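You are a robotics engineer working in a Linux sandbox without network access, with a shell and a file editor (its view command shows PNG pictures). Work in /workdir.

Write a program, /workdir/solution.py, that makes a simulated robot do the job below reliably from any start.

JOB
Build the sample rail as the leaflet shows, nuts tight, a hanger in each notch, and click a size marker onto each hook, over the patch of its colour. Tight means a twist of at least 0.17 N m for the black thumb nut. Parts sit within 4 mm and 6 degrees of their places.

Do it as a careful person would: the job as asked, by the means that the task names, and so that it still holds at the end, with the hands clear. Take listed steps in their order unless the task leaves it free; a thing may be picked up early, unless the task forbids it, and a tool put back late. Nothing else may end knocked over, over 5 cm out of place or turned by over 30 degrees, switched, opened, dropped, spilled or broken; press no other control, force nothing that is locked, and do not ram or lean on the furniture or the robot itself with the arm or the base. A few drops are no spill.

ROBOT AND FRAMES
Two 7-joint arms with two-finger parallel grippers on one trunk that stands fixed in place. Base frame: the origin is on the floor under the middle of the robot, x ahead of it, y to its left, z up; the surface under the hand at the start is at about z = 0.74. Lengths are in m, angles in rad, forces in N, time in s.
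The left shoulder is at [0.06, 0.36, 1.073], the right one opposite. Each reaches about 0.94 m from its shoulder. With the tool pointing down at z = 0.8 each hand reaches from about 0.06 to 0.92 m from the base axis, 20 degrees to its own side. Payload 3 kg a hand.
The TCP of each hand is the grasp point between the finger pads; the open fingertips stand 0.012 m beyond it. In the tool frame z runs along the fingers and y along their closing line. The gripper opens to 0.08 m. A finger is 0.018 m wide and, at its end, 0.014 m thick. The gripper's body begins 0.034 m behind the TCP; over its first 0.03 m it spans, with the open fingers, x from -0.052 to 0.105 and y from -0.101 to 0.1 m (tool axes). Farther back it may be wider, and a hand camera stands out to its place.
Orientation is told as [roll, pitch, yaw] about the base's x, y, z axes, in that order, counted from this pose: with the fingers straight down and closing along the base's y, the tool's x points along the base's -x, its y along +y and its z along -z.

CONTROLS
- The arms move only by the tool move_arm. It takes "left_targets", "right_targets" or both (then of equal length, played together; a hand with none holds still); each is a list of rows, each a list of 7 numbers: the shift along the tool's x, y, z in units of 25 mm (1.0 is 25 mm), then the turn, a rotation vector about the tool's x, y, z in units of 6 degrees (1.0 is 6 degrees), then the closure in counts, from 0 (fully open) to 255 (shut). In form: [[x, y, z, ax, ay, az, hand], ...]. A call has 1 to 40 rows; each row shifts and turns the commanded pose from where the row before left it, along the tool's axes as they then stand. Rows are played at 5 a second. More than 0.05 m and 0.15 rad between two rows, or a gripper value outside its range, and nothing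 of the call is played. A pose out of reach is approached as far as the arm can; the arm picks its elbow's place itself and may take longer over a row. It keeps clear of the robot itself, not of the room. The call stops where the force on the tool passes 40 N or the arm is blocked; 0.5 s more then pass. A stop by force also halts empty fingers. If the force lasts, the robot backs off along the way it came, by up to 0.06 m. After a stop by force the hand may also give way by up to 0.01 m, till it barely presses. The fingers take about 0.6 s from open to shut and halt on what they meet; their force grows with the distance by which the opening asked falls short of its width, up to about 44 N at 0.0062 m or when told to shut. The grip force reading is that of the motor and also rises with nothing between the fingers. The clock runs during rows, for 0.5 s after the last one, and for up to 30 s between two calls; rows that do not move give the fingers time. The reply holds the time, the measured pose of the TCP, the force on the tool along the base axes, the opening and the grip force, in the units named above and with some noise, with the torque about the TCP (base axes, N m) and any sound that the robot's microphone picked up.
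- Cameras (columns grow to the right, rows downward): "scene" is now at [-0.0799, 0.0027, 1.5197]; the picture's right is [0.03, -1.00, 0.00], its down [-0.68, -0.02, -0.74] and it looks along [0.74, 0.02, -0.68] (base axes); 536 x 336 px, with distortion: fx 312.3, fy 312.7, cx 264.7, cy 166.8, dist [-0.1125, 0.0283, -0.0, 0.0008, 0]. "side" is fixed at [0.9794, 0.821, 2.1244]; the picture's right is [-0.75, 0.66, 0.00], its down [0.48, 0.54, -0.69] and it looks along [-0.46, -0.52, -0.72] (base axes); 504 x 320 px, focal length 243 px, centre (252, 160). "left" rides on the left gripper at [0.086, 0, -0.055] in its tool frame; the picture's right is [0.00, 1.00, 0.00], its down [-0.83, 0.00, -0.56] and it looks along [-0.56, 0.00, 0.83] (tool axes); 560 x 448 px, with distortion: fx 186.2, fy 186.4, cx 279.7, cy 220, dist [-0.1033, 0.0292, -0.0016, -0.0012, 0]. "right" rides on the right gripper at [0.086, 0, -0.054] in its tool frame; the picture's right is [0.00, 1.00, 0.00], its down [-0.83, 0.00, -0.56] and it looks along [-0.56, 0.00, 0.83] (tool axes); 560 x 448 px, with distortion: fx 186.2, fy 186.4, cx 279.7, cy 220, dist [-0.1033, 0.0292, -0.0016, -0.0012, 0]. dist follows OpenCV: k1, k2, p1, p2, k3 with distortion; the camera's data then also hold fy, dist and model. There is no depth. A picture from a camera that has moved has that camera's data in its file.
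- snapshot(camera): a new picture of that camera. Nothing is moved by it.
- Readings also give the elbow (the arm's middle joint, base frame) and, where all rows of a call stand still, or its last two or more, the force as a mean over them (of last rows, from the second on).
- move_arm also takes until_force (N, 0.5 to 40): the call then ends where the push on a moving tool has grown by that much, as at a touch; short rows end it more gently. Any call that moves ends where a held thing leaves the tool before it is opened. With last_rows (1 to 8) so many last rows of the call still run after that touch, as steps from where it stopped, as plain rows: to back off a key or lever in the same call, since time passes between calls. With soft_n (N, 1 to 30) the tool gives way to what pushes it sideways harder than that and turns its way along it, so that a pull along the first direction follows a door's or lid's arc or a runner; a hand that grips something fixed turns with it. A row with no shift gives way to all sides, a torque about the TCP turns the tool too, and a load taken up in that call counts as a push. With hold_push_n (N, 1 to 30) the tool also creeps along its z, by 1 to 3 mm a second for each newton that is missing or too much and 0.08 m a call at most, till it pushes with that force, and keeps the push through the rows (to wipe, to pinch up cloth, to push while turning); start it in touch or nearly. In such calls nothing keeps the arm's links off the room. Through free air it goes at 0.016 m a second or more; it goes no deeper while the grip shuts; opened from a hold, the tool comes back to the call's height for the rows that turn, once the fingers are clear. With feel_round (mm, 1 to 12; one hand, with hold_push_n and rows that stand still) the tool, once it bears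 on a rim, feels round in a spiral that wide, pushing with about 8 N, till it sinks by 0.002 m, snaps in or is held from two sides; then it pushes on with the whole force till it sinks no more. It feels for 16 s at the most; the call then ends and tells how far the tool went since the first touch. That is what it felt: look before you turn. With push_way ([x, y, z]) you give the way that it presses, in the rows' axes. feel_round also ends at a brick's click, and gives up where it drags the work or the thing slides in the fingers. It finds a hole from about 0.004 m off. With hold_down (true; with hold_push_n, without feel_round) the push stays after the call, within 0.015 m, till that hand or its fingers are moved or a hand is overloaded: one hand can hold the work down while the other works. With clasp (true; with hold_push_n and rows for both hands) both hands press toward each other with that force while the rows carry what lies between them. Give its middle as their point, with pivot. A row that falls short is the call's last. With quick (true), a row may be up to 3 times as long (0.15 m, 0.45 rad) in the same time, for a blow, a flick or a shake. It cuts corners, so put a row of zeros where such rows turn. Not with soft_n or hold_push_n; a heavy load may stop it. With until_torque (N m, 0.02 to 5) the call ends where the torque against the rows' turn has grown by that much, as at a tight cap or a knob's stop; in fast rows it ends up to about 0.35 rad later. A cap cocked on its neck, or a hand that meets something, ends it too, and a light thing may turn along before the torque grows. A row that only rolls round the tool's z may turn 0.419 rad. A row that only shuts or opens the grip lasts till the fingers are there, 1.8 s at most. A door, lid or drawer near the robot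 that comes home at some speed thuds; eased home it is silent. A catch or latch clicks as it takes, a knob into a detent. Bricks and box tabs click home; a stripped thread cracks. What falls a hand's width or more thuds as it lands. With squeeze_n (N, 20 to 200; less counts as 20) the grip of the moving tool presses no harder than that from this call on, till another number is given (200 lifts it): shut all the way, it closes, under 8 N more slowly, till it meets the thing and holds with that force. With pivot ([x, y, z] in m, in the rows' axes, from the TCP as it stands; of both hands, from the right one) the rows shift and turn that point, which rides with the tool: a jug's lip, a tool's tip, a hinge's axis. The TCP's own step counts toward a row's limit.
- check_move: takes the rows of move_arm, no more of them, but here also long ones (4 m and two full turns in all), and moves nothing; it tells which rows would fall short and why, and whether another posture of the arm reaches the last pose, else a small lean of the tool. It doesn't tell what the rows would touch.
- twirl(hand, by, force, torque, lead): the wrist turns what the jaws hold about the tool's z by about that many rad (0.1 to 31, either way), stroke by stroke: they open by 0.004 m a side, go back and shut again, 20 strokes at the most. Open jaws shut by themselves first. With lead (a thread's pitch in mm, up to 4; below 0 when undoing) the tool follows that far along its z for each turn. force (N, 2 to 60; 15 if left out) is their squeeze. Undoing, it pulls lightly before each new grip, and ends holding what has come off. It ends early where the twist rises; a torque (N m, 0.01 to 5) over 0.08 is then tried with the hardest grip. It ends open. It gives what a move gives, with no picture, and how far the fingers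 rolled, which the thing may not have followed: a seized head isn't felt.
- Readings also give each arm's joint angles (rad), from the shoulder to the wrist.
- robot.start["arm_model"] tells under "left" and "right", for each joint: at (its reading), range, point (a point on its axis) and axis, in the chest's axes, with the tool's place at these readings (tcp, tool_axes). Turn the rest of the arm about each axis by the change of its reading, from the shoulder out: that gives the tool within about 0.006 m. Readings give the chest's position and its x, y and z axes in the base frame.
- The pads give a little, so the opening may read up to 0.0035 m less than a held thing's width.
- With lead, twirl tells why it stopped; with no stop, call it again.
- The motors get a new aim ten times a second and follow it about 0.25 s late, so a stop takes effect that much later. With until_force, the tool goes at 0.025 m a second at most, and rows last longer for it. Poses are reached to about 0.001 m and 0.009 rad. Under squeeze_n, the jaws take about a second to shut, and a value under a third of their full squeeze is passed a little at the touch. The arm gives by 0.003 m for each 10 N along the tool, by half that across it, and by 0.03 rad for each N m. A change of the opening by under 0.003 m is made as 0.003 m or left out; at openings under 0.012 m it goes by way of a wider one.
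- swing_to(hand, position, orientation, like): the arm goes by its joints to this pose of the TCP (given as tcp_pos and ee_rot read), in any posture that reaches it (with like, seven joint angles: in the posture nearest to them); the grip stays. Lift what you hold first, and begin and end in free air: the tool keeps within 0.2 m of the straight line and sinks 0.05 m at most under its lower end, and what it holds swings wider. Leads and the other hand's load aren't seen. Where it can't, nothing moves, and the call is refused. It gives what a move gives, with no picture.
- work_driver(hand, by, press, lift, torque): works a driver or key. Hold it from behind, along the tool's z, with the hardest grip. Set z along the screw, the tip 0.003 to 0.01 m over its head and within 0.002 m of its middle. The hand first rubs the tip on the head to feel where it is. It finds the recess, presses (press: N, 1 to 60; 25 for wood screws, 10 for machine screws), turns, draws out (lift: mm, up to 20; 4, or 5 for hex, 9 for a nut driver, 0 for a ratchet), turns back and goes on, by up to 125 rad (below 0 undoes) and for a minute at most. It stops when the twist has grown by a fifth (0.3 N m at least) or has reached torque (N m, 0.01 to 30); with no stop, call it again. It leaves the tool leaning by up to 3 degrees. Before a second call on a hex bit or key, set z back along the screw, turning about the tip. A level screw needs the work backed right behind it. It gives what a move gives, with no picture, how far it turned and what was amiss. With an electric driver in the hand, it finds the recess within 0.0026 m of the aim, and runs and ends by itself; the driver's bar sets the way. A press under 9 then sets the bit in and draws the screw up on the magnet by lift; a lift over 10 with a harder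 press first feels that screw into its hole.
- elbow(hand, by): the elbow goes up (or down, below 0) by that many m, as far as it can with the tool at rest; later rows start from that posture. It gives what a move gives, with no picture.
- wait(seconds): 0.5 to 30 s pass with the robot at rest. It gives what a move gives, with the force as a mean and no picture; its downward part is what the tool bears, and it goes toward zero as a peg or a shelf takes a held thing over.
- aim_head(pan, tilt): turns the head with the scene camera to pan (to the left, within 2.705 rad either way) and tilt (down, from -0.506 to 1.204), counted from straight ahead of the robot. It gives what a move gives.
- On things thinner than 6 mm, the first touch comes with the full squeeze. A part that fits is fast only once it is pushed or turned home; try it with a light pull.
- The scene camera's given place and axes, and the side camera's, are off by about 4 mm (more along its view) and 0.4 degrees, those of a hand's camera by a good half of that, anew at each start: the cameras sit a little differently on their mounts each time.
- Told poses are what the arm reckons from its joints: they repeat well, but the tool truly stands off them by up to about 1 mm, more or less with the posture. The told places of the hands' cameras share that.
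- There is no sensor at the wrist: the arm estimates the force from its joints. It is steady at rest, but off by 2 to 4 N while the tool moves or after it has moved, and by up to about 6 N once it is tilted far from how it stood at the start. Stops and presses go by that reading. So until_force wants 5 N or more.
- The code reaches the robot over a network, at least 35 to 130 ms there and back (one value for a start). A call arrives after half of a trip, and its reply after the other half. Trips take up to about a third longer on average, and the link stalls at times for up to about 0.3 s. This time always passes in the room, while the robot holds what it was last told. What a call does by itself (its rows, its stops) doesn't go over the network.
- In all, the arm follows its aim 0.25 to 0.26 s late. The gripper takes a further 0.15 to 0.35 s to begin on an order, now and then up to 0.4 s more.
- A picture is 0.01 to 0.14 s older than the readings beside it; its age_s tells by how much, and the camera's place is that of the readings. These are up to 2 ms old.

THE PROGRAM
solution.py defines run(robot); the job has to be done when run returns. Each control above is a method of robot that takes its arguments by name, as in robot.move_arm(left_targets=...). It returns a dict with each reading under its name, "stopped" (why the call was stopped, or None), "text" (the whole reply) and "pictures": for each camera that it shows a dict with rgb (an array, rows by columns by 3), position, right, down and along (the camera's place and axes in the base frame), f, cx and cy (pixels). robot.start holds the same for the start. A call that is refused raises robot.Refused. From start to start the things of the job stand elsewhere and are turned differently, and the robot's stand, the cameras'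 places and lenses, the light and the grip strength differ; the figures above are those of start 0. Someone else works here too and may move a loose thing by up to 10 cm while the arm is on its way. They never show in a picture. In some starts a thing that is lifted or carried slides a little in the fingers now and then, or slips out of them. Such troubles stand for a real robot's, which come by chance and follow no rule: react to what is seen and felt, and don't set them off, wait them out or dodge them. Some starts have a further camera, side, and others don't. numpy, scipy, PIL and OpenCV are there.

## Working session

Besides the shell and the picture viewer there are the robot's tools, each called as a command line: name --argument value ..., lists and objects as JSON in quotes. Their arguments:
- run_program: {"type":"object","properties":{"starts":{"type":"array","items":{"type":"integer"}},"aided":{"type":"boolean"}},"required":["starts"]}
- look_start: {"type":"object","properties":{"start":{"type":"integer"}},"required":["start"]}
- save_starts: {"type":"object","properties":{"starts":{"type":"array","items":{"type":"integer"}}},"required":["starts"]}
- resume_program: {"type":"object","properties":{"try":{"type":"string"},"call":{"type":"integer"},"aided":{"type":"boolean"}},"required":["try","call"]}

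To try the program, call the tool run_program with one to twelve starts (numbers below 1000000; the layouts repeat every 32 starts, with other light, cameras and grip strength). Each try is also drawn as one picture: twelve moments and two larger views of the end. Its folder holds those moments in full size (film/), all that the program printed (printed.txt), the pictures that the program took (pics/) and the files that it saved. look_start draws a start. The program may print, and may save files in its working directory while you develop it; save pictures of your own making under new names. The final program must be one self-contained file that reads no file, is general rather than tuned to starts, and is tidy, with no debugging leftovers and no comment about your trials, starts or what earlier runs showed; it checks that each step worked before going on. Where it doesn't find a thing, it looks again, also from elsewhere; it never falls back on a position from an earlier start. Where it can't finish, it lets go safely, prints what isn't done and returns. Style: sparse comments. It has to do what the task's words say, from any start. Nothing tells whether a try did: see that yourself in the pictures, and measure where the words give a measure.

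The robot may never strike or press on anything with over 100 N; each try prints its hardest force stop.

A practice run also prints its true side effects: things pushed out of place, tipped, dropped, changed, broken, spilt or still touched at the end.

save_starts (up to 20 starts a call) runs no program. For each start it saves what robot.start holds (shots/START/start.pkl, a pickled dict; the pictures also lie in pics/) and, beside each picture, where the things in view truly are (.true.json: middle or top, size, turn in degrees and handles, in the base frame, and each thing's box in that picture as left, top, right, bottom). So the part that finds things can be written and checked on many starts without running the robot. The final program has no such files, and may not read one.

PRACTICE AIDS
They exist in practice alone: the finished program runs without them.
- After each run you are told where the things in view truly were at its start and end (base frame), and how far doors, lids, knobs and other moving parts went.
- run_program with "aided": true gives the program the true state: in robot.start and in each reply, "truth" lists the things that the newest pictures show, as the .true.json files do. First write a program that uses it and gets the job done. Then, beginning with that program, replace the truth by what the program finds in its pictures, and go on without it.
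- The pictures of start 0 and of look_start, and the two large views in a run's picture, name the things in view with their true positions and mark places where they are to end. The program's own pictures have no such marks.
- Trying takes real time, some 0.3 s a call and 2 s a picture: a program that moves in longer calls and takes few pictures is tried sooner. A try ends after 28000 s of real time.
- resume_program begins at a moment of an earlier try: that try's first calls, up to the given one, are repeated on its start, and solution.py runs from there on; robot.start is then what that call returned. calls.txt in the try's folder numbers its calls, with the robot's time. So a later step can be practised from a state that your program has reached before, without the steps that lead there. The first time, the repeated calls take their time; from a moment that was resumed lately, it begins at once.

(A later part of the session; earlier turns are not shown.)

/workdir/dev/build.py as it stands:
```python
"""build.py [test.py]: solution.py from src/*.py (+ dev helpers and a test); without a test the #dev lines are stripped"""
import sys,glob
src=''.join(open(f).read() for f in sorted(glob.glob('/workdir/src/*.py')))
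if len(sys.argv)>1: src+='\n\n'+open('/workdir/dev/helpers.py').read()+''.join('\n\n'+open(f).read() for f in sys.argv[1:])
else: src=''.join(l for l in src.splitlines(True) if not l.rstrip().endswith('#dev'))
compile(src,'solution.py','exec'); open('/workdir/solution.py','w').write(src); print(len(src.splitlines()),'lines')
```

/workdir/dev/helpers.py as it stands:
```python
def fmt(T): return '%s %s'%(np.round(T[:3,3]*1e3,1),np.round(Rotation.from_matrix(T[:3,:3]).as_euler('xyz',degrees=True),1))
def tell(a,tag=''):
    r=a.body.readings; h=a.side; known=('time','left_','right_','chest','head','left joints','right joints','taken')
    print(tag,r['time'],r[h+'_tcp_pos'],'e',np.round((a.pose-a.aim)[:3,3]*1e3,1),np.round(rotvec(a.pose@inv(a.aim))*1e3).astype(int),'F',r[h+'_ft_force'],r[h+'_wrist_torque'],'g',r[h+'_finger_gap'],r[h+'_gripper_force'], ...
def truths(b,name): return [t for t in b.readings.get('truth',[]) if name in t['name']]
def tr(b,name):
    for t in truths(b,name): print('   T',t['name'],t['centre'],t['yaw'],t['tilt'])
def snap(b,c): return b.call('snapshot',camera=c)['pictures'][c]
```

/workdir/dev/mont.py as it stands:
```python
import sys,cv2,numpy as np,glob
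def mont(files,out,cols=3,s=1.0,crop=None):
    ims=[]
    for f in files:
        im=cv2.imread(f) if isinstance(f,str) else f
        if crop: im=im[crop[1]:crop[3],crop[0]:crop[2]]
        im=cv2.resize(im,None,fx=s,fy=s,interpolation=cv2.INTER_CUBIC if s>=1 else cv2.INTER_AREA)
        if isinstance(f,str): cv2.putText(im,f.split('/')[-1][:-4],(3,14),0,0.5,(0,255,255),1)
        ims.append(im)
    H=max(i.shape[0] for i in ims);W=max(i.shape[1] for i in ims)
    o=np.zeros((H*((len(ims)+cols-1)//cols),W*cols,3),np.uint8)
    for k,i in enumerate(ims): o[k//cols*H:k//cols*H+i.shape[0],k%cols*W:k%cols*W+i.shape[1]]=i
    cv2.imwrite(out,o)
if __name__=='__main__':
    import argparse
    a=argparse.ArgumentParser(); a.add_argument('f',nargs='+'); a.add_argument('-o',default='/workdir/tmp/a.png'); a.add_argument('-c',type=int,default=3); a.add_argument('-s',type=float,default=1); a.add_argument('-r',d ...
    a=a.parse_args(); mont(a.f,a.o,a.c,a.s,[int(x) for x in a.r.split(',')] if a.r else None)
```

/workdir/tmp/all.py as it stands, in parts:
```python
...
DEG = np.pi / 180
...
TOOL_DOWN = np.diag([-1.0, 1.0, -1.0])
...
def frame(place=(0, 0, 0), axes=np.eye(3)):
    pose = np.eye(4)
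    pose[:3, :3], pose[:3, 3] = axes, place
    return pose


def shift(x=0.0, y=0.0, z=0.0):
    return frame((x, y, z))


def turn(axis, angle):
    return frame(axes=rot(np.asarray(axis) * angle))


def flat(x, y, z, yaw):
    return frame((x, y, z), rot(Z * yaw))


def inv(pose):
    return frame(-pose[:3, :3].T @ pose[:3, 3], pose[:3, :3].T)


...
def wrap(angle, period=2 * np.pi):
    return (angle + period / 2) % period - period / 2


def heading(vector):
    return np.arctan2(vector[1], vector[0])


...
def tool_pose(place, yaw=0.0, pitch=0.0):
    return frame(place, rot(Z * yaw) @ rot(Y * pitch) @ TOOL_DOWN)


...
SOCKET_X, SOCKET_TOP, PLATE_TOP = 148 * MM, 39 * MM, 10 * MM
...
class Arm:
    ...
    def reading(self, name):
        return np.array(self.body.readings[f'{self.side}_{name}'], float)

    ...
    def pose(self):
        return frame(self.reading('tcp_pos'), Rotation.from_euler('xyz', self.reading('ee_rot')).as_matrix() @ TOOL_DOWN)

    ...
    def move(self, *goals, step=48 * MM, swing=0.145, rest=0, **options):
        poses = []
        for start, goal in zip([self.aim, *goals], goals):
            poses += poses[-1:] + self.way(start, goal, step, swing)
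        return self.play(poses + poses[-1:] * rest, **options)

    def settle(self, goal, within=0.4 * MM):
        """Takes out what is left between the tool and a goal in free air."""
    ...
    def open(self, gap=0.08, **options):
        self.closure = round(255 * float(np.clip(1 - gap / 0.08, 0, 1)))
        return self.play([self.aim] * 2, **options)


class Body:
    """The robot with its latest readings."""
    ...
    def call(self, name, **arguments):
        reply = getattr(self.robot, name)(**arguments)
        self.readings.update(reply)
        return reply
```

```bash
cd /workdir
cat > tests/t3.py <<'E'
def canon(b):
    t=truths(b,'foot')[0]; return flat(*t['centre'][:2],0.74,(wrap(t['yaw']+90,180)-90)*DEG)
def posts(b,F):
    a=b.right
    P=sorted(truths(b,'post'),key=lambda t:-t['centre'][1])
    b.left.move(tool_pose((0.45,0.45,1.05)))
    for t,e in zip(P,(-1,1)):
        L=flat(*t['centre'],(t['yaw']+90)*DEG)@turn(Y,np.pi/2)@shift(z=-0.093)
        g=shift(0,0,0.146)@turn(Y,-np.pi/2)@turn(Y,10*DEG)@frame(axes=TOOL_DOWN)
        G=shift(z=0.005)@L@g; g=inv(L)@G
        a.open(0.03); a.move(shift(z=0.06)@G); a.settle(shift(z=0.06)@G); a.move(G,step=0.02); a.settle(G); a.open(0); tell(a,'shut')
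        a.move(shift(z=0.22)@G)
        S=F@shift(e*SOCKET_X,0,SOCKET_TOP)@turn(Z,np.pi)
        a.move(shift(z=0.05)@S@g); a.move(shift(z=0.006)@S@g); a.settle(shift(z=0.006)@S@g); tell(a,'near')
        a.move(shift(z=-0.045)@a.aim,step=0.005,until_force=8); tell(a,'down')
        a.open(0.04); a.move(a.aim@shift(z=-0.06)); a.move(shift(z=0.1)@a.aim); snap(b,'scene'); tr(b,'post')
def rail(b,F):
    a=b.right; t=truths(b,'notched')[0]
    R=flat(*t['centre'][:2],0.756,t['yaw']*DEG); g=shift(0,0,0.016)@frame(axes=TOOL_DOWN)
    a.open(0.03); a.move(shift(z=0.08)@R@g); a.settle(shift(z=0.08)@R@g); snap(b,'right'); a.move(R@g,step=0.02); a.settle(R@g); a.open(0); tell(a,'rail shut')
    a.move(shift(z=0.22)@R@g); snap(b,'scene'); P=sorted([np.array(t['centre']) for t in truths(b,'post')],key=lambda p:p[1]); print(P)
    S=flat(*((P[0]+P[1])/2)[:2],0.909,heading(P[1]-P[0]))
    a.move(shift(z=0.06)@S@g); a.move(shift(z=0.032)@S@g); a.settle(shift(z=0.032)@S@g); tell(a,'near'); snap(b,'right'); tr(b,'notched'); tr(b,'post')
    a.move(shift(z=-0.036)@a.aim,step=0.005,until_force=8); tell(a,'down'); snap(b,'right'); tr(b,'notched')
    a.open(0.03); a.move(shift(z=0.08)@a.aim); snap(b,'right'); tr(b,'notched'); tr(b,'post'); snap(b,'scene')
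def nut(b,F):
    a=b.right; t=sorted(truths(b,'nut'),key=lambda t:t['centre'][1])[0]; P=sorted([np.array(t['centre']) for t in truths(b,'post')],key=lambda p:p[1])
    N=frame(t['centre']); g=shift(z=0.007)@turn(Z,np.pi)@turn(Y,20*DEG)@frame(axes=TOOL_DOWN); g=shift(z=0.008)@turn(Y,-15*DEG)@frame(axes=TOOL_DOWN)
    a.open(0.036); a.move(shift(z=0.2)@N@g); a.move(shift(z=0.05)@N@g); a.settle(shift(z=0.05)@N@g); snap(b,'right'); a.move(N@g,step=0.02); a.settle(N@g); a.open(0); tell(a,'nut shut')
    a.move(shift(z=0.23)@N@g); snap(b,'right'); tr(b,'nut')
    S=frame((*P[0][:2],0.935+0.006))
    a.move(shift(z=0.03)@S@g); a.move(shift(z=0.004)@S@g); a.settle(shift(z=0.004)@S@g); tell(a,'near'); snap(b,'right'); tr(b,'nut'); tr(b,'post')
    a.move(shift(z=-0.02)@a.aim,step=0.002,until_force=6); tell(a,'down'); snap(b,'right'); tr(b,'nut')
    a.open(0.036); a.move(shift(z=0.04)@a.aim); snap(b,'right'); tr(b,'nut'); tr(b,'post')
def run(robot):
    b=Body(robot); F=canon(b)
    posts(b,F); rail(b,F); nut(b,F)
E
python3 dev/build.py tests/t3.py
```

```text
502 lines
```

run_program --starts '[25]' --aided true

```text
start 25: the program crashed; ended at 82 s after 61 calls; force stops 0; side effects: none; picture: runs/010_start25/film.png
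truly, at the start (base frame, m): rail foot middle [0.65, 0.039, 0.759], turned 86.0 degrees; rail post middle [0.713, -0.25, 0.765], turned -90.0 degrees; rail post middle [0.713, -0.298, 0.765], turned -90.0 degrees; notched rail middle [0.755, -0.202, 0.765], turned 0.0 degrees; small hanger middle [0.779, 0.464, 0.812], turned -18.0 degrees; small hanger middle [0.768, 0.429, 0.812], turned -18.0 degrees; small hanger middle [0.756, 0.395, 0.812], turned -18.0 degrees; small hanger middle [0.745, 0.361, 0.812], turned -18.0 degrees; small hanger middle [0.734, 0.327, 0.812], turned -18.0 degrees; small hanger middle [0.722, 0.293, 0.812], turned -18.0 degrees; black thumb nut middle [0.865, -0.248, 0.754], turned 180.0 degrees; black thumb nut middle [0.865, -0.302, 0.754], turned 180.0 degrees; yellow size marker middle [0.734, -0.409, 0.75], turned 7.0 degrees; orange size marker middle [0.926, -0.372, 0.754], turned 108.0 degrees; red size marker middle [0.836, -0.355, 0.758], turned 0.0 degrees; purple size marker middle [0.674, -0.355, 0.758], turned 0.0 degrees
truly, at the end (base frame, m): rail foot middle [0.65, 0.039, 0.759], turned 86.0 degrees; rail post middle [0.661, 0.186, 0.842], turned -4.0 degrees; rail post middle [0.639, -0.109, 0.842], turned -4.0 degrees; notched rail middle [0.65, 0.039, 0.918], turned 86.0 degrees; small hanger middle [0.779, 0.464, 0.812], turned -18.0 degrees; small hanger middle [0.768, 0.429, 0.812], turned -18.0 degrees; small hanger middle [0.756, 0.395, 0.812], turned -18.0 degrees; small hanger middle [0.745, 0.361, 0.812], turned -18.0 degrees; small hanger middle [0.734, 0.327, 0.812], turned -18.0 degrees; small hanger middle [0.722, 0.293, 0.812], turned -18.0 degrees; yellow size marker middle [0.734, -0.409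, 0.75], turned 7.0 degrees; orange size marker middle [0.926, -0.372, 0.754], turned 108.0 degrees; red size marker middle [0.836, -0.355, 0.758], turned 0.0 degrees; purple size marker middle [0.674, -0.355, 0.758], turned 0.0 degrees; blue size marker middle [0.882, -0.369, 0.756], turned -67.0 degrees; green size marker middle [0.809, -0.4, 0.752], turned -123.0 degrees
] [-0.03, 0.12, 0.1] g 0.018 38.1 []
near 18.8 [0.6601, 0.1815, 0.9311] e [0. 0. 0.] [0 0 0] F [1.5, -1.4, -3.8] [0.39, 0.23, 0.35] g 0.018 38.0 []
down 21.4 [0.6608, 0.182, 0.8952] e [0. 0. 0.] [0 0 0] F [-0.2, -0.1, -1.9] [0.19, 0.05, 0.29] g 0.018 38.0 ["stopped in row 10 (right hand): the force on the tool changed by as much as was asked; the commanded pose now lies on the row's line, as far along as the tool got"]
   T rail post [0.661, 0.186, 0.842] -4.0 0
   T rail post [0.713, -0.298, 0.765] -90.0 90
shut 39.2 [0.7655, -0.2985, 0.7703] e [-0.1  0.   0.1] [0 0 0] F [1.9, 0.2, -1.1] [0.21, 0.32, -0.07] g 0.0177 38.3 []
near 48.6 [0.6395, -0.1136, 0.9312] e [0. 0. 0.] [0 0 0] F [1.1, -1.0, -5.0] [0.61, 0.13, 0.32] g 0.0177 37.7 []
down 51.2 [0.6393, -0.1135, 0.8947] e [0. 0. 0.] [0 0 0] F [-0.4, -1.9, -1.0] [0.23, 0.12, 0.48] g 0.0177 38.3 ["stopped in row 10 (right hand): the force on the tool changed by as much as was asked; the commanded pose now lies on the row's line, as far along as the tool got"]
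   T rail post [0.661, 0.186, 0.842] -4.0 0
   T rail post [0.639, -0.109, 0.842] -4.0 0
rail shut 68.4 [0.7549, -0.202, 0.772] e [0.  0.  0.1] [0 0 0] F [1.3, -0.8, 1.1] [0.25, 0.05, 0.05] g 0.0084 38.1 []
[array([ 0.639, -0.109,  0.842]), array([0.661, 0.186, 0.842])]
near 76.4 [0.6504, 0.0384, 0.9572] e [0. 0. 0.] [0 0 0] F [0.1, -2.9, -0.9] [0.41, 0.13, -0.03] g 0.0084 38.1 []
   T notched rail [0.65, 0.039, 0.95] 86.0 0
   T rail post [0.661, 0.186, 0.842] -4.0 0
   T rail post [0.639, -0.109, 0.842] -4.0 0
down 78.7 [0.6506, 0.0384, 0.925] e [0.2 0.  3.8] [0 0 0] F [-0.9, -2.7, 4.9] [0.15, -0.14, 0.25] g 0.0084 38.1 []
   T notched rail [0.651, 0.039, 0.918] 86.0 0
   T notched rail [0.65, 0.039, 0.918] 86.0 0
   T rail post [0.661, 0.186, 0.842] -4.0 0
   T rail post [0.639, -0.109, 0.842] -4.0 0
Traceback (most recent call last):
  File "solution.py", line 502, in run
    posts(b,F); rail(b,F); nut(b,F)
                           ~~~^^^^^
  File "solution.py", line 492, in nut
    a=b.right; t=sorted(truths(b,'nut'),key=lambda t:t['centre'][1])[0]; P=sorted([np.array(t['centre']) for t in truths(b,'post')],key=lambda p:p[1])
                 ~~~~~~~~~~~~~~~~~~~~~~~~~~~~~~~~~~~~~~~~~~~~~~~~~~~^^^
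IndexError: list index out of range
```

```bash
cd /workdir && cat > tests/t4.py <<'E'
def run(robot):
    b=Body(robot); a=b.right; a.closure=160; P=[np.array((0.6393,-0.1088))]
    N=frame((0.865,-0.302,0.754)); g=shift(z=0.009)@turn(Y,-15*DEG)@frame(axes=TOOL_DOWN)
    a.open(0.036); a.move(shift(z=0.26)@N@g); a.move(shift(z=0.05)@N@g); a.settle(shift(z=0.05)@N@g); snap(b,'right'); a.move(N@g,step=0.02); a.settle(N@g); a.open(0); tell(a,'nut shut')
    a.move(shift(z=0.23)@N@g); snap(b,'right'); tr(b,'nut')
    S=frame((*P[0][:2],0.935+0.006))
    a.move(shift(z=0.03)@S@g); a.move(shift(z=0.004)@S@g); a.settle(shift(z=0.004)@S@g); tell(a,'near'); snap(b,'right'); tr(b,'nut'); tr(b,'post')
    a.move(shift(z=-0.02)@a.aim,step=0.002,until_force=6); tell(a,'down'); snap(b,'right'); tr(b,'nut')
    a.open(0.036); a.move(shift(z=0.04)@a.aim); snap(b,'right'); tr(b,'nut'); tr(b,'post')
    n=[t for t in truths(b,'nut') if t['centre'][2]>0.9]
    if n:
        G=frame((*P[0],n[0]['centre'][2]+0.007),TOOL_DOWN)
        a.move(shift(z=0.03)@G); a.settle(shift(z=0.03)@G); a.move(G,step=0.01); a.settle(G); snap(b,'right')
        for k in range(3):
            b.call('twirl',hand='right',by=6.3,force=15,torque=0.25,lead=1.0); tell(a,'twirl'); snap(b,'right'); tr(b,'nut')
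E
python3 dev/build.py tests/t4.py
```

```text
480 lines
```

resume_program --try "010_start25" --call 61 --aided true

```text
start 25: the program ran to its end; ended at 209 s after 35 calls; force stops 0; side effects: none; picture: runs/011_start25/film.png
truly, at the start (base frame, m): rail foot middle [0.65, 0.039, 0.759], turned 86.0 degrees; rail post middle [0.713, -0.25, 0.765], turned -90.0 degrees; rail post middle [0.713, -0.298, 0.765], turned -90.0 degrees; notched rail middle [0.755, -0.202, 0.765], turned 0.0 degrees; small hanger middle [0.779, 0.464, 0.812], turned -18.0 degrees; small hanger middle [0.768, 0.429, 0.812], turned -18.0 degrees; small hanger middle [0.756, 0.395, 0.812], turned -18.0 degrees; small hanger middle [0.745, 0.361, 0.812], turned -18.0 degrees; small hanger middle [0.734, 0.327, 0.812], turned -18.0 degrees; small hanger middle [0.722, 0.293, 0.812], turned -18.0 degrees; black thumb nut middle [0.865, -0.248, 0.754], turned 180.0 degrees; black thumb nut middle [0.865, -0.302, 0.754], turned 180.0 degrees; yellow size marker middle [0.734, -0.409, 0.75], turned 7.0 degrees; orange size marker middle [0.926, -0.372, 0.754], turned 108.0 degrees; red size marker middle [0.836, -0.355, 0.758], turned 0.0 degrees; purple size marker middle [0.674, -0.355, 0.758], turned 0.0 degrees
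truly, at the end (base frame, m): rail foot middle [0.65, 0.039, 0.759], turned 86.0 degrees; rail post middle [0.661, 0.186, 0.842], turned -4.0 degrees; rail post middle [0.639, -0.109, 0.842], turned -6.0 degrees; notched rail middle [0.65, 0.039, 0.918], turned 85.0 degrees; small hanger middle [0.779, 0.464, 0.812], turned -18.0 degrees; small hanger middle [0.768, 0.429, 0.812], turned -18.0 degrees; small hanger middle [0.756, 0.395, 0.812], turned -18.0 degrees; small hanger middle [0.745, 0.361, 0.812], turned -18.0 degrees; small hanger middle [0.734, 0.327, 0.812], turned -18.0 degrees; small hanger middle [0.722, 0.293, 0.812], turned -18.0 degrees; black thumb nut middle [0.865, -0.248, 0.754], turned 180.0 degrees; black thumb nut middle [0.639, -0.109, 0.932], turned 158.0 degrees; yellow size marker middle [0.734, -0.409, 0.75], turned 7.0 degrees; orange size marker middle [0.926, -0.372, 0.754], turned 108.0 degrees; red size marker middle [0.836, -0.355, 0.758], turned 0.0 degrees; purple size marker middle [0.674, -0.355, 0.758], turned 0.0 degrees
nut shut 93.2 [0.8653, -0.301, 0.7634] e [0.2 1.3 0.3] [0 0 0] F [2.1, -1.3, 2.0] [0.23, 0.22, 0.1] g 0.0241 38.1 []
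   T black thumb nut [0.865, -0.248, 0.754] 180.0 0
   T black thumb nut [0.865, -0.301, 0.983] 179.0 1
near 100.1 [0.6398, -0.1096, 0.9544] e [0. 0. 0.] [0 0 0] F [3.9, 0.5, -0.9] [0.03, 0.39, 0.01] g 0.0241 38.4 []
   T black thumb nut [0.865, -0.248, 0.754] 180.0 0
   T black thumb nut [0.639, -0.109, 0.945] 179.0 1
   T rail post [0.661, 0.186, 0.842] -4.0 0
   T rail post [0.639, -0.109, 0.842] -4.0 0
down 102.3 [0.64, -0.1085, 0.9445] e [0. 0. 0.] [0 0 0] F [1.5, -0.7, 0.0] [0.25, 0.16, 0.15] g 0.0241 37.8 ["stopped in row 8 (right hand): the force on the tool changed by as much as was asked; the commanded pose now lies on the row's line, as far along as the tool got"]
   T black thumb nut [0.865, -0.248, 0.754] 180.0 0
   T black thumb nut [0.64, -0.108, 0.935] 179.0 0
   T black thumb nut [0.865, -0.248, 0.754] 180.0 0
   T black thumb nut [0.639, -0.109, 0.935] 179.0 0
   T rail post [0.661, 0.186, 0.842] -4.0 0
   T rail post [0.639, -0.109, 0.842] -5.0 0
twirl 139.3 [0.6392, -0.108, 0.9406] e [-0.3  1.1 -0.6] [ -6   1 -24] F [0.3, -1.7, -1.8] [0.12, -0.01, 0.04] g 0.0383 0.1 ['fingers rolled: 6.301', 'strokes: 4']
   T black thumb nut [0.639, -0.109, 0.934] 179.0 0
twirl 178.6 [0.6386, -0.108, 0.9399] e [-0.9  1.1 -1.3] [ -2  10 686] F [-2.4, -0.7, -1.9] [0.2, -0.19, 0.1] g 0.0386 0.0 ['fingers rolled: 6.301', 'strokes: 5']
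   T black thumb nut [0.865, -0.248, 0.754] 180.0 0
   T black thumb nut [0.639, -0.109, 0.933] 161.0 0
twirl 208.8 [0.6385, -0.1087, 0.9402] e [-1.   0.4 -1. ] [ -7  14 665] F [1.1, 0.0, -1.0] [0.07, 0.25, 0.15] g 0.0374 0.0 ['fingers rolled: 6.301', 'strokes: 4']
   T black thumb nut [0.865, -0.248, 0.754] 180.0 0
   T black thumb nut [0.639, -0.109, 0.932] 158.0 0
```

```bash
cd /workdir
ls runs/010_start25/pics/*_right.png runs/011_start25/pics/*_right.png | tr '\n' ' '; python3 dev/mont.py $(ls runs/010_start25/pics/*_right.png | sed -n '2,3p;5p') $(ls runs/011_start25/pics/*_right.png | sed -n '4p;6p;9p') -c 3 -s 1.15
```

```text
runs/010_start25/pics/000_right.png runs/010_start25/pics/051_right.png runs/010_start25/pics/066_right.png runs/010_start25/pics/068_right.png runs/010_start25/pics/072_right.png runs/011_start25/pics/081_right.png runs/011_start25/pics/087_right.png runs/011_start25/pics/094_right.png runs/011_start25/pics/096_right.png runs/011_start25/pics/099_right.png runs/011_start25/pics/107_right.png runs/011_start25/pics/110_right.png runs/011_start25/pics/113_right.png runs/011_start25/pics/116_right.png 
```

View /workdir/tmp/a.png

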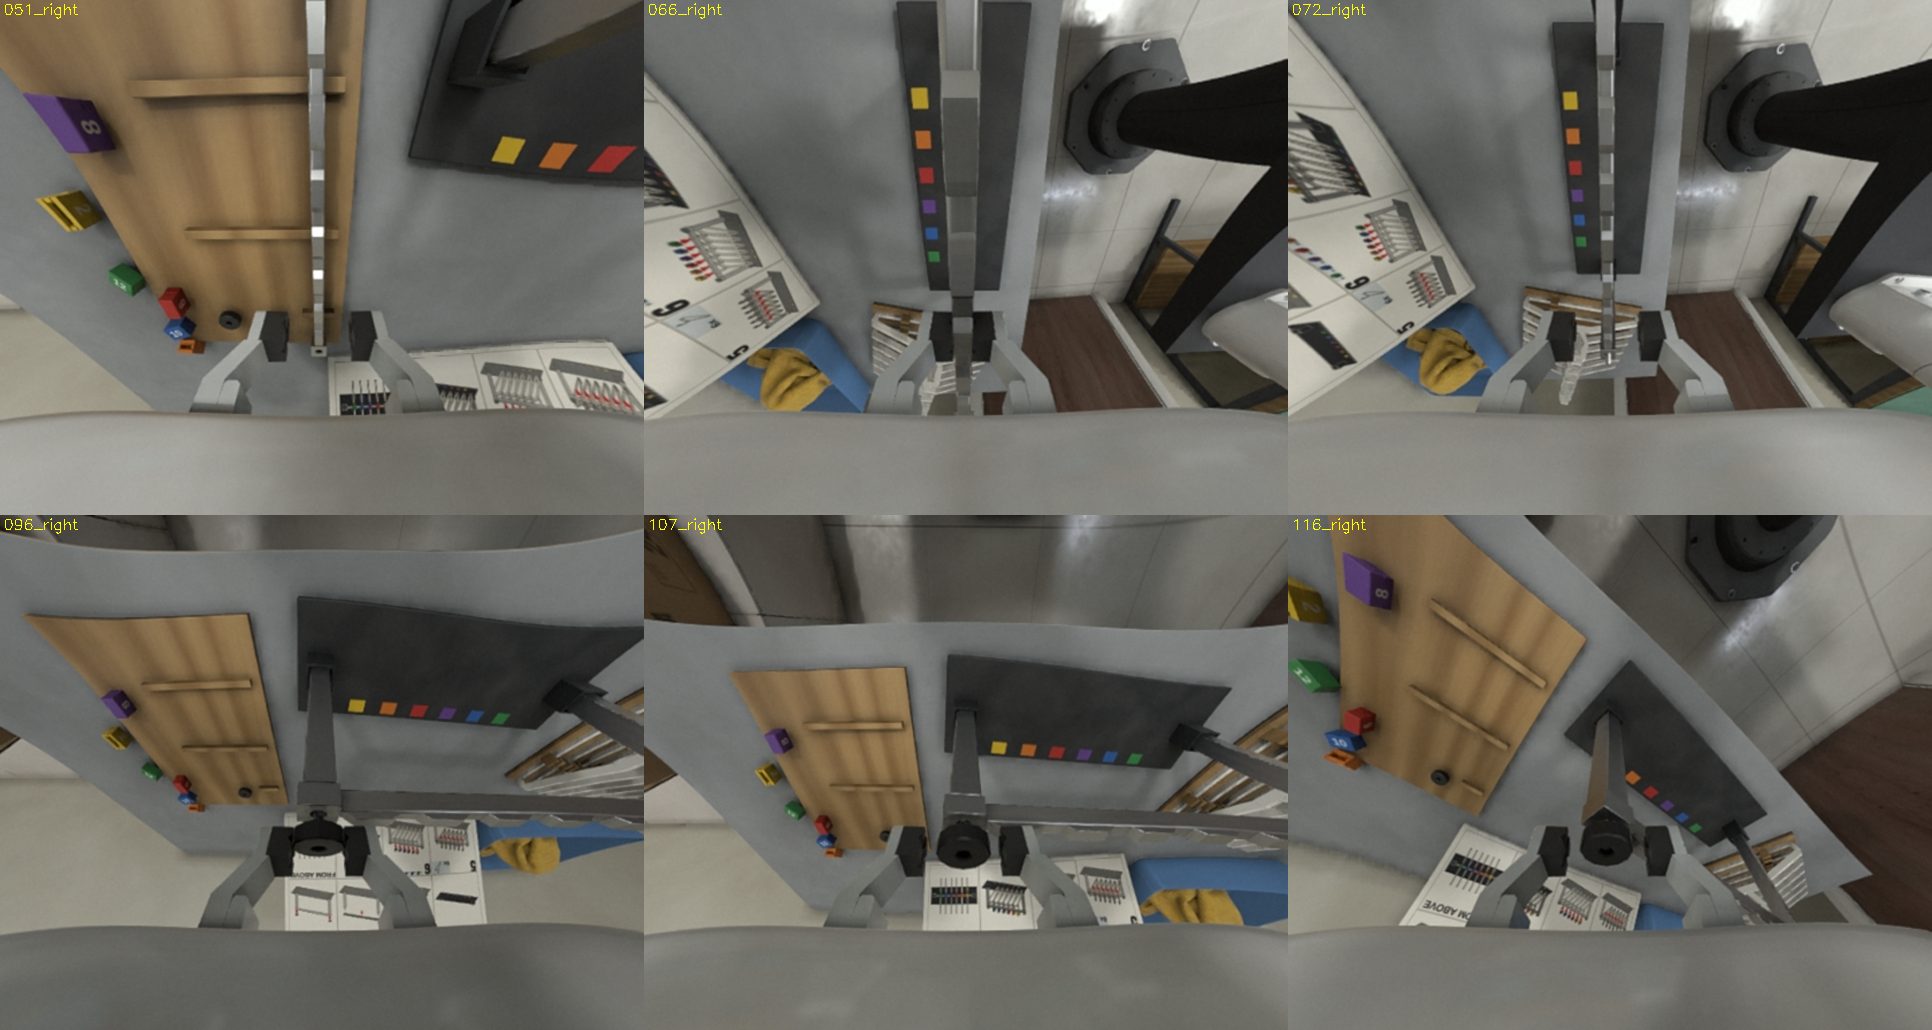

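```bash
cd /workdir && cat > tests/t5.py <<'E'
def run(robot):
    b=Body(robot); a=b.right; a.closure=133
    for k in range(2):
        r=b.call('twirl',hand='right',by=31,force=15,torque=0.25,lead=1.0); tell(a,'twirl'); print({k:v for k,v in r.items() if not k.startswith(('left','right','chest','head','text','truth','pict'))}); snap(b,'right'); tr(b,'nut')
        if float(r['fingers rolled'])<30: break
    a.aim=a.pose; a.move(shift(z=0.06)@a.aim); a.move(tool_pose((0.6,-0.4,1.05)))
    a=b.left; R=flat(0.6502,0.0387,0.921,-4.2*DEG)
    a.move(tool_pose((0.62,0.2,1.08))); a.move(tool_pose((0.635,0.09,0.975),-4*DEG,-40*DEG)); snap(b,'left'); tr(b,'notched'); tr(b,'post')
    a.move(tool_pose((0.70,0.3,1.06))); snap(b,'left')
    H=sorted(truths(b,'hanger'),key=lambda t:t['centre'][1]); H=[t for t in H if 'small' in t['name']]
    for t,y in zip(H,(-0.1,-0.06)):
        P=flat(*t['centre'][:2],0.864,t['yaw']*DEG); g=shift(z=0.0135)@frame(axes=TOOL_DOWN)
        a.open(0.02); a.move(shift(z=0.2)@P@g); a.move(shift(z=0.03)@P@g); a.settle(shift(z=0.03)@P@g); snap(b,'left'); a.move(P@g,step=0.01); a.settle(P@g); a.open(0); tell(a,'hanger shut')
        a.move(shift(z=0.21)@P@g); snap(b,'left'); tell(a,'lifted')
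        S=R@shift(y=y)
        a.move(S@shift(-0.14,0,0.15)@g, S@shift(-0.14,0,0.024)@g); a.settle(S@shift(-0.14,0,0.024)@g); snap(b,'left'); 
        a.move(S@shift(-0.03,0,0.024)@g,step=0.02); a.settle(S@shift(-0.03,0,0.024)@g); snap(b,'left')
        a.move(S@shift(-0.004,0,0.024)@g,S@shift(0,0,0.016)@g,step=0.008); a.settle(S@shift(0,0,0.016)@g); tell(a,'over'); snap(b,'left')
        a.move(S@shift(0,0,0.0)@g,step=0.004,until_force=6); tell(a,'down'); snap(b,'left'); a.open(0.02); a.move(shift(z=0.04)@a.aim); snap(b,'left')
        for q in truths(b,'small'):
            if q['centre'][2]>0.83: print(q)
        a.move(shift(z=0.1)@a.aim)
    a.move(tool_pose((0.5,0.45,1.08)))
    a=b.right; M=frame((0.674,-0.355,0.758)); g=shift(z=0.005)@frame(axes=TOOL_DOWN)
    a.open(0.03); a.move(shift(z=0.04)@M@g); a.settle(shift(z=0.04)@M@g); snap(b,'right'); a.move(M@g,step=0.02); a.settle(M@g); a.open(0); tell(a,'marker shut')
    a.move(shift(z=0.23)@M@g); snap(b,'right')
    S=R@shift(0,-0.1,0.013+0.010)
    a.move(shift(z=0.04)@S@g); a.move(shift(z=0.004)@S@g); a.settle(shift(z=0.004)@S@g); snap(b,'right'); tell(a,'near'); tr(b,'purple')
    for k in range(7):
        a.move(shift(z=-0.003)@a.aim,step=0.003,rest=2); tell(a,'press')
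        if a.reading('ft_force')[2]>24: break
    snap(b,'right'); tr(b,'purple'); a.aim=a.pose; a.open(0.03); a.move(shift(z=0.04)@a.aim); snap(b,'right'); tr(b,'purple')
    for q in truths(b,'small'):
        if q['centre'][2]>0.83: print(q)
E
python3 dev/build.py tests/t5.py
```

```text
499 lines
```

resume_program --try "011_start25" --call 96 --aided true

```text
start 25: the program ran to its end; ended at 387 s after 109 calls; force stops 0; side effects: none; picture: runs/012_start25/film.png
truly, at the start (base frame, m): rail foot middle [0.65, 0.039, 0.759], turned 86.0 degrees; rail post middle [0.713, -0.25, 0.765], turned -90.0 degrees; rail post middle [0.713, -0.298, 0.765], turned -90.0 degrees; notched rail middle [0.755, -0.202, 0.765], turned 0.0 degrees; small hanger middle [0.779, 0.464, 0.812], turned -18.0 degrees; small hanger middle [0.768, 0.429, 0.812], turned -18.0 degrees; small hanger middle [0.756, 0.395, 0.812], turned -18.0 degrees; small hanger middle [0.745, 0.361, 0.812], turned -18.0 degrees; small hanger middle [0.734, 0.327, 0.812], turned -18.0 degrees; small hanger middle [0.722, 0.293, 0.812], turned -18.0 degrees; black thumb nut middle [0.865, -0.248, 0.754], turned 180.0 degrees; black thumb nut middle [0.865, -0.302, 0.754], turned 180.0 degrees; yellow size marker middle [0.734, -0.409, 0.75], turned 7.0 degrees; orange size marker middle [0.926, -0.372, 0.754], turned 108.0 degrees; red size marker middle [0.836, -0.355, 0.758], turned 0.0 degrees; purple size marker middle [0.674, -0.355, 0.758], turned 0.0 degrees
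truly, at the end (base frame, m): rail foot middle [0.65, 0.039, 0.759], turned 86.0 degrees; rail post middle [0.661, 0.187, 0.842], turned -4.0 degrees; rail post middle [0.639, -0.109, 0.842], turned -4.0 degrees; notched rail middle [0.651, 0.038, 0.918], turned 86.0 degrees; small hanger middle [0.779, 0.464, 0.812], turned -18.0 degrees; small hanger middle [0.768, 0.429, 0.812], turned -18.0 degrees; small hanger middle [0.756, 0.395, 0.812], turned -18.0 degrees; small hanger middle [0.745, 0.361, 0.812], turned -18.0 degrees; small hanger middle [0.647, -0.021, 0.872], turned -4.0 degrees; small hanger middle [0.644, -0.059, 0.872], turned -4.0 degrees; black thumb nut middle [0.865, -0.248, 0.754], turned 180.0 degrees; black thumb nut middle [0.639, -0.109, 0.93], turned 35.0 degrees; yellow size marker middle [0.734, -0.409, 0.75], turned 7.0 degrees; orange size marker middle [0.926, -0.372, 0.754], turned 108.0 degrees; red size marker middle [0.836, -0.355, 0.758], turned 0.0 degrees; purple size marker middle [0.644, -0.059, 0.94], turned -4.0 degrees
: [0.808, 0.937]}
hanger shut 331.7 [0.7337, 0.3267, 0.8778] e [0.1 0.  0. ] [0 0 7] F [-0.8, 0.7, 0.6] [-0.07, -0.23, -0.08] g 0.0058 38.0 []
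lifted 333.4 [0.7338, 0.3258, 1.0873] e [-0.2 -1.2 -0.2] [0 0 5] F [-1.6, 1.2, 0.5] [-0.13, -0.37, 0.1] g 0.0058 38.0 []
over 347.6 [0.6461, -0.0217, 0.9515] e [0. 0. 0.] [0 0 0] F [-1.4, 0.3, -0.7] [-0.09, -0.27, 0.01] g 0.0058 38.5 []
down 349.4 [0.6465, -0.0216, 0.9395] e [0. 0. 0.] [0 0 0] F [-0.9, 1.4, 1.2] [-0.17, -0.33, 0.21] g 0.0058 37.8 ["stopped in row 5 (left hand): the force on the tool changed by as much as was asked; the commanded pose now lies on the row's line, as far along as the tool got"]
{'name': 'small hanger', 'centre': [0.647, -0.021, 0.872], 'size': [0.24, 0.007, 0.129], 'yaw': -4.0, 'tilt': 0, 'foot_top_z': [0.808, 0.937]}
{'name': 'small hanger', 'centre': [0.643, -0.062, 0.872], 'size': [0.24, 0.007, 0.129], 'yaw': -5.0, 'tilt': 0, 'foot_top_z': [0.808, 0.937]}
marker shut 367.0 [0.674, -0.3552, 0.7625] e [ 0.  -0.2 -1. ] [8 1 0] F [1.7, -1.9, 0.5] [0.31, 0.15, 0.18] g 0.0159 38.3 []
near 373.9 [0.6434, -0.061, 0.9529] e [0. 0. 0.] [0 0 0] F [-0.2, -1.9, -1.0] [0.21, -0.11, 0.2] g 0.0159 38.5 []
   T purple size marker [0.643, -0.061, 0.948] -4.0 0
press 375.4 [0.6434, -0.0611, 0.9498] e [ 0.  -0.1 -0.1] [0 0 0] F [0.3, -2.4, 0.4] [0.14, -0.01, 0.18] g 0.0159 38.0 []
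press 376.7 [0.6436, -0.061, 0.9472] e [0.2 0.  0.3] [0 0 0] F [-1.0, -1.7, 0.8] [0.11, -0.11, 0.26] g 0.0159 37.8 []
press 378.1 [0.6439, -0.0607, 0.9457] e [0.5 0.3 1.8] [ 0 -1  0] F [-1.3, -1.7, 4.3] [0.03, -0.18, 0.32] g 0.0159 37.6 []
press 379.5 [0.6441, -0.0603, 0.9456] e [0.7 0.7 4.7] [ 2 -3 -2] F [-1.6, -3.1, 9.6] [0.08, -0.16, 0.3] g 0.0159 38.3 []
press 380.9 [0.6444, -0.0602, 0.9454] e [1.  0.8 7.5] [ 4 -6 -2] F [-2.4, -2.9, 14.0] [0.06, -0.19, 0.31] g 0.0159 37.8 []
press 382.2 [0.6452, -0.0605, 0.9453] e [ 1.8  0.5 10.4] [ 5 -8 -2] F [-2.6, -2.9, 19.2] [0.07, -0.17, 0.27] g 0.0159 38.2 []
press 383.6 [0.6455, -0.0604, 0.9442] e [ 2.1  0.6 12.3] [  6 -10  -2] F [-3.0, -2.6, 21.4] [0.01, -0.12, 0.23] g 0.0159 37.8 ['heard: snap']
   T purple size marker [0.645, -0.06, 0.94] -4.0 0
   T purple size marker [0.644, -0.059, 0.94] -4.0 0
{'name': 'small hanger', 'centre': [0.647, -0.021, 0.872], 'size': [0.24, 0.007, 0.129], 'yaw': -4.0, 'tilt': 0, 'foot_top_z': [0.808, 0.937]}
{'name': 'small hanger', 'centre': [0.644, -0.059, 0.872], 'size': [0.24, 0.007, 0.129], 'yaw': -4.0, 'tilt': 0, 'foot_top_z': [0.808, 0.937]}
```

```bash
cd /workdir && cut -c1-420 runs/012_start25/printed.txt | head -20; ls runs/012_start25/pics/*.png | xargs -n1 basename | tr '\n' ' '; python3 dev/mont.py $(ls runs/012_start25/pics/*_left.png | sed -n '1p;3p;4p;11p;12p;15p') $(ls runs/012_start25/pics/*_right.png | tail -4 | sed -n '2,4p') -c 3 -s 1.1
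```

```text
twirl 277.0 [0.6392, -0.1087, 0.9401] e [ 0.7 -0.1 -0.1] [  -10   -15 -1050] F [-0.6, -1.5, -1.3] [0.19, -0.11, 0.1] g 0.0371 0.0 ['fingers rolled: 14.504', 'strokes: 8']
{'stopped': None, 'time': 277.0, 'fingers rolled': 14.504, 'strokes': 8}
   T black thumb nut [0.865, -0.248, 0.754] 180.0 0
   T black thumb nut [0.639, -0.109, 0.93] 34.0 0
   T notched rail [0.651, 0.039, 0.918] 86.0 0
   T rail post [0.661, 0.187, 0.842] -4.0 0
   T rail post [0.639, -0.109, 0.842] -5.0 0
hanger shut 298.7 [0.722, 0.293, 0.8782] e [0. 0. 0.] [0 0 0] F [-1.6, 1.3, -0.2] [-0.11, -0.31, -0.01] g 0.0058 38.1 []
lifted 300.3 [0.7207, 0.2942, 1.0877] e [-1.3  1.2  0.2] [1 2 2] F [-2.3, 0.1, 0.0] [-0.06, -0.44, -0.11] g 0.0058 38.3 []
over 314.5 [0.6431, -0.0614, 0.9501] e [0. 0. 0.] [0 0 0] F [-0.4, 1.3, 1.1] [-0.05, -0.19, 0.07] g 0.0058 38.0 []
down 316.1 [0.6423, -0.0617, 0.9394] e [0. 0. 0.] [0 0 0] F [-2.0, 1.6, 0.8] [-0.18, -0.29, 0.0] g 0.0058 38.0 ["stopped in row 4 (left hand): the force on the tool changed by as much as was asked; the commanded pose now lies on the row's line, as far along as the tool got"]
{'name': 'small hanger', 'centre': [0.643, -0.061, 0.873], 'size': [0.24, 0.007, 0.129], 'yaw': -5.0, 'tilt': 2, 'foot_top_z': [0.808, 0.937]}
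hanger shut 331.7 [0.7337, 0.3267, 0.8778] e [0.1 0.  0. ] [0 0 7] F [-0.8, 0.7, 0.6] [-0.07, -0.23, -0.08] g 0.0058 38.0 []
lifted 333.4 [0.7338, 0.3258, 1.0873] e [-0.2 -1.2 -0.2] [0 0 5] F [-1.6, 1.2, 0.5] [-0.13, -0.37, 0.1] g 0.0058 38.0 []
over 347.6 [0.6461, -0.0217, 0.9515] e [0. 0. 0.] [0 0 0] F [-1.4, 0.3, -0.7] [-0.09, -0.27, 0.01] g 0.0058 38.5 []
down 349.4 [0.6465, -0.0216, 0.9395] e [0. 0. 0.] [0 0 0] F [-0.9, 1.4, 1.2] [-0.17, -0.33, 0.21] g 0.0058 37.8 ["stopped in row 5 (left hand): the force on the tool changed by as much as was asked; the commanded pose now lies on the row's line, as far along as the tool got"]
{'name': 'small hanger', 'centre': [0.647, -0.021, 0.872], 'size': [0.24, 0.007, 0.129], 'yaw': -4.0, 'tilt': 0, 'foot_top_z': [0.808, 0.937]}
{'name': 'small hanger', 'centre': [0.643, -0.062, 0.872], 'size': [0.24, 0.007, 0.129], 'yaw': -5.0, 'tilt': 0, 'foot_top_z': [0.808, 0.937]}
marker shut 367.0 [0.674, -0.3552, 0.7625] e [ 0.  -0.2 -1. ] [8 1 0] F [1.7, -1.9, 0.5] [0.31, 0.15, 0.18] g 0.0159 38.3 []
near 373.9 [0.6434, -0.061, 0.9529] e [0. 0. 0.] [0 0 0] F [-0.2, -1.9, -1.0] [0.21, -0.11, 0.2] g 0.0159 38.5 []
118_right.png 121_right.png 126_left.png 128_left.png 136_left.png 143_left.png 148_left.png 154_left.png 159_left.png 161_left.png 164_left.png 173_left.png 180_left.png 185_left.png 191_left.png 196_left.png 198_left.png 201_left.png 209_right.png 216_right.png 222_right.png 231_right.png 234_right.png 
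```

View /workdir/tmp/a.png

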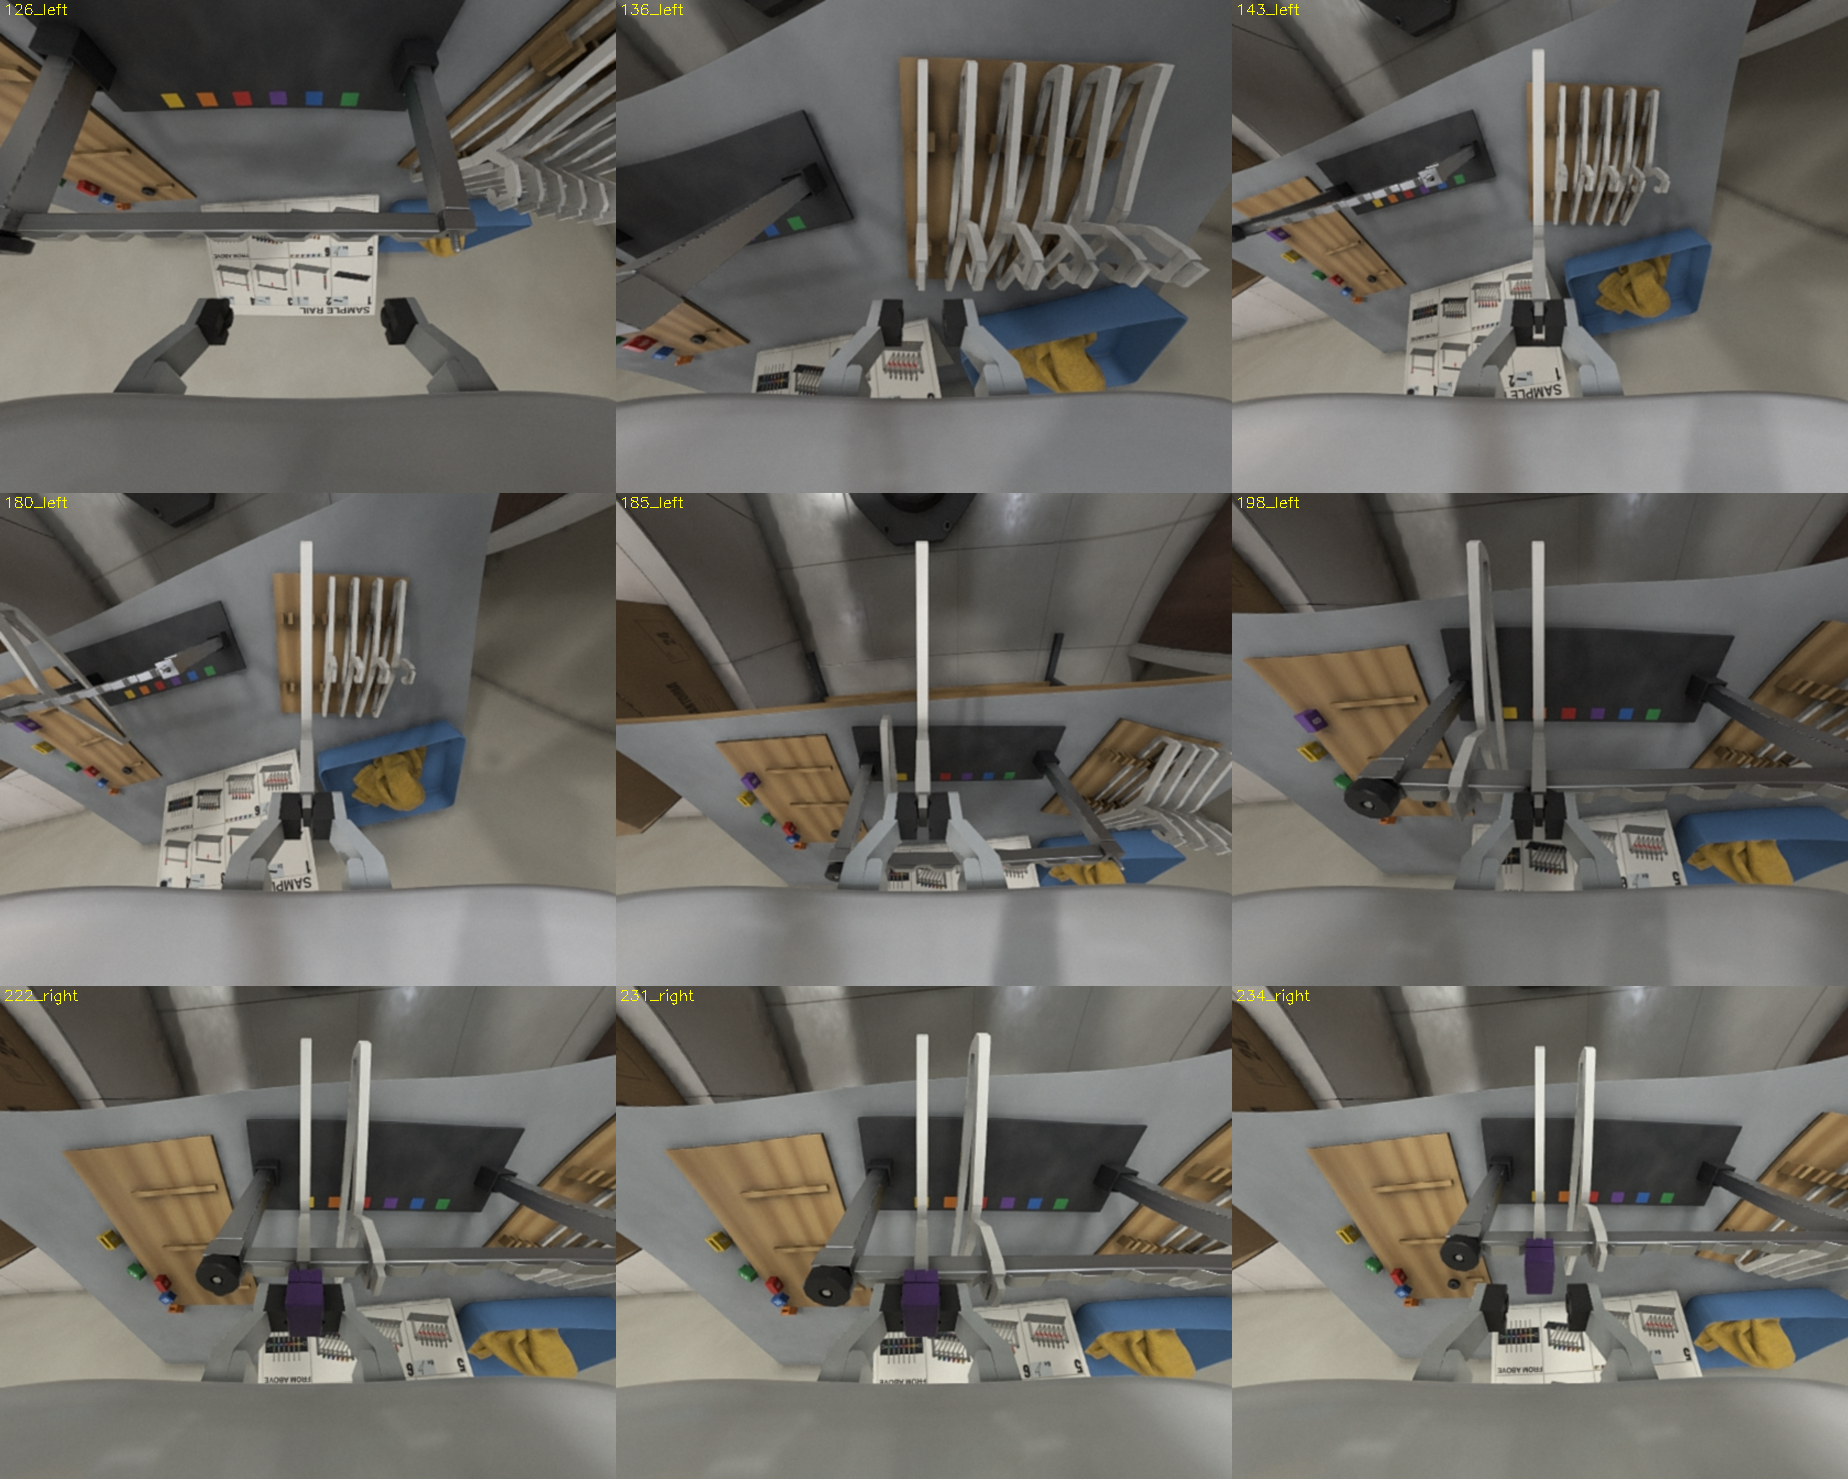

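```bash
cd /workdir
cat > tests/t6.py <<'E'
def run(robot):
    b=Body(robot); a=b.left
    H=sorted(truths(b,'small'),key=lambda t:t['centre'][1])
    T=sorted(truths(b,'post'),key=lambda t:-t['centre'][1])[0]
    def odd(a,s,tag):
        if s: tell(a,tag)
        return s
    def cycle(a,name,t,G,gap,side):
        a.open(gap); a.move(shift(z=0.2)@G,shift(z=0.04)@G); a.settle(shift(z=0.04)@G,0.001); snap(b,a.side)
        n=min(truths(b,name),key=lambda q:np.linalg.norm(np.subtract(q['centre'],t['centre'])))
        if np.linalg.norm(np.subtract(n['centre'],t['centre']))>0.004: print('MOVED',t,n); return
        odd(a,a.move(G,step=0.02),'down'); a.open(0); g0=a.gap; off=np.subtract(t['centre'],a.pose[:3,3])
        for k,goal in enumerate((shift(z=0.2)@G,shift(0,side*0.15,0.22)@G,shift(z=0.2)@G,shift(z=0.03)@G)):
            s=odd(a,a.move(goal),f'{name} leg {k}')
            if s or k in (0,3):
                if s: b.call('wait',seconds=1)
                snap(b,a.side); n=min(truths(b,name),key=lambda q:np.linalg.norm(np.subtract(q['centre'],a.pose[:3,3])-off))
                d=np.subtract(n['centre'],a.pose[:3,3])-off
                if np.abs(d).max()>0.002 or s: print('SLID',name,k,b.readings['time'],d.round(4),n['centre'],n['yaw'],n['tilt'],g0,a.gap)
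            if s: a.move(shift(z=0.2)@G); return
        a.settle(shift(z=0.03)@G); odd(a,a.move(G,step=0.01),'back'); a.open(gap); a.move(shift(z=0.2)@G)
    for t in H[:5]:
        cycle(b.left,'small',t,flat(*t['centre'][:2],0.8775,t['yaw']*DEG)@turn(Y,-10*DEG)@frame(axes=TOOL_DOWN),0.02,-1)
    b.left.move(tool_pose((0.5,0.45,1.08)))
    for k in range(3):
        snap(b,'scene'); P=sorted(truths(b,'post'),key=lambda t:-t['centre'][1]); t=P[0] if P else T
        if t['centre'][2]<0.764 or t['centre'][2]>0.766: print('post off',t); break
        cycle(b.right,'post',t,flat(*t['centre'][:2],0.770,(t['yaw']+90)*DEG)@shift(x=0.05)@frame(axes=TOOL_DOWN),0.03,1)
    print('grip',b.readings['time'])
E
python3 dev/build.py tests/t6.py
```

```text
494 lines
```

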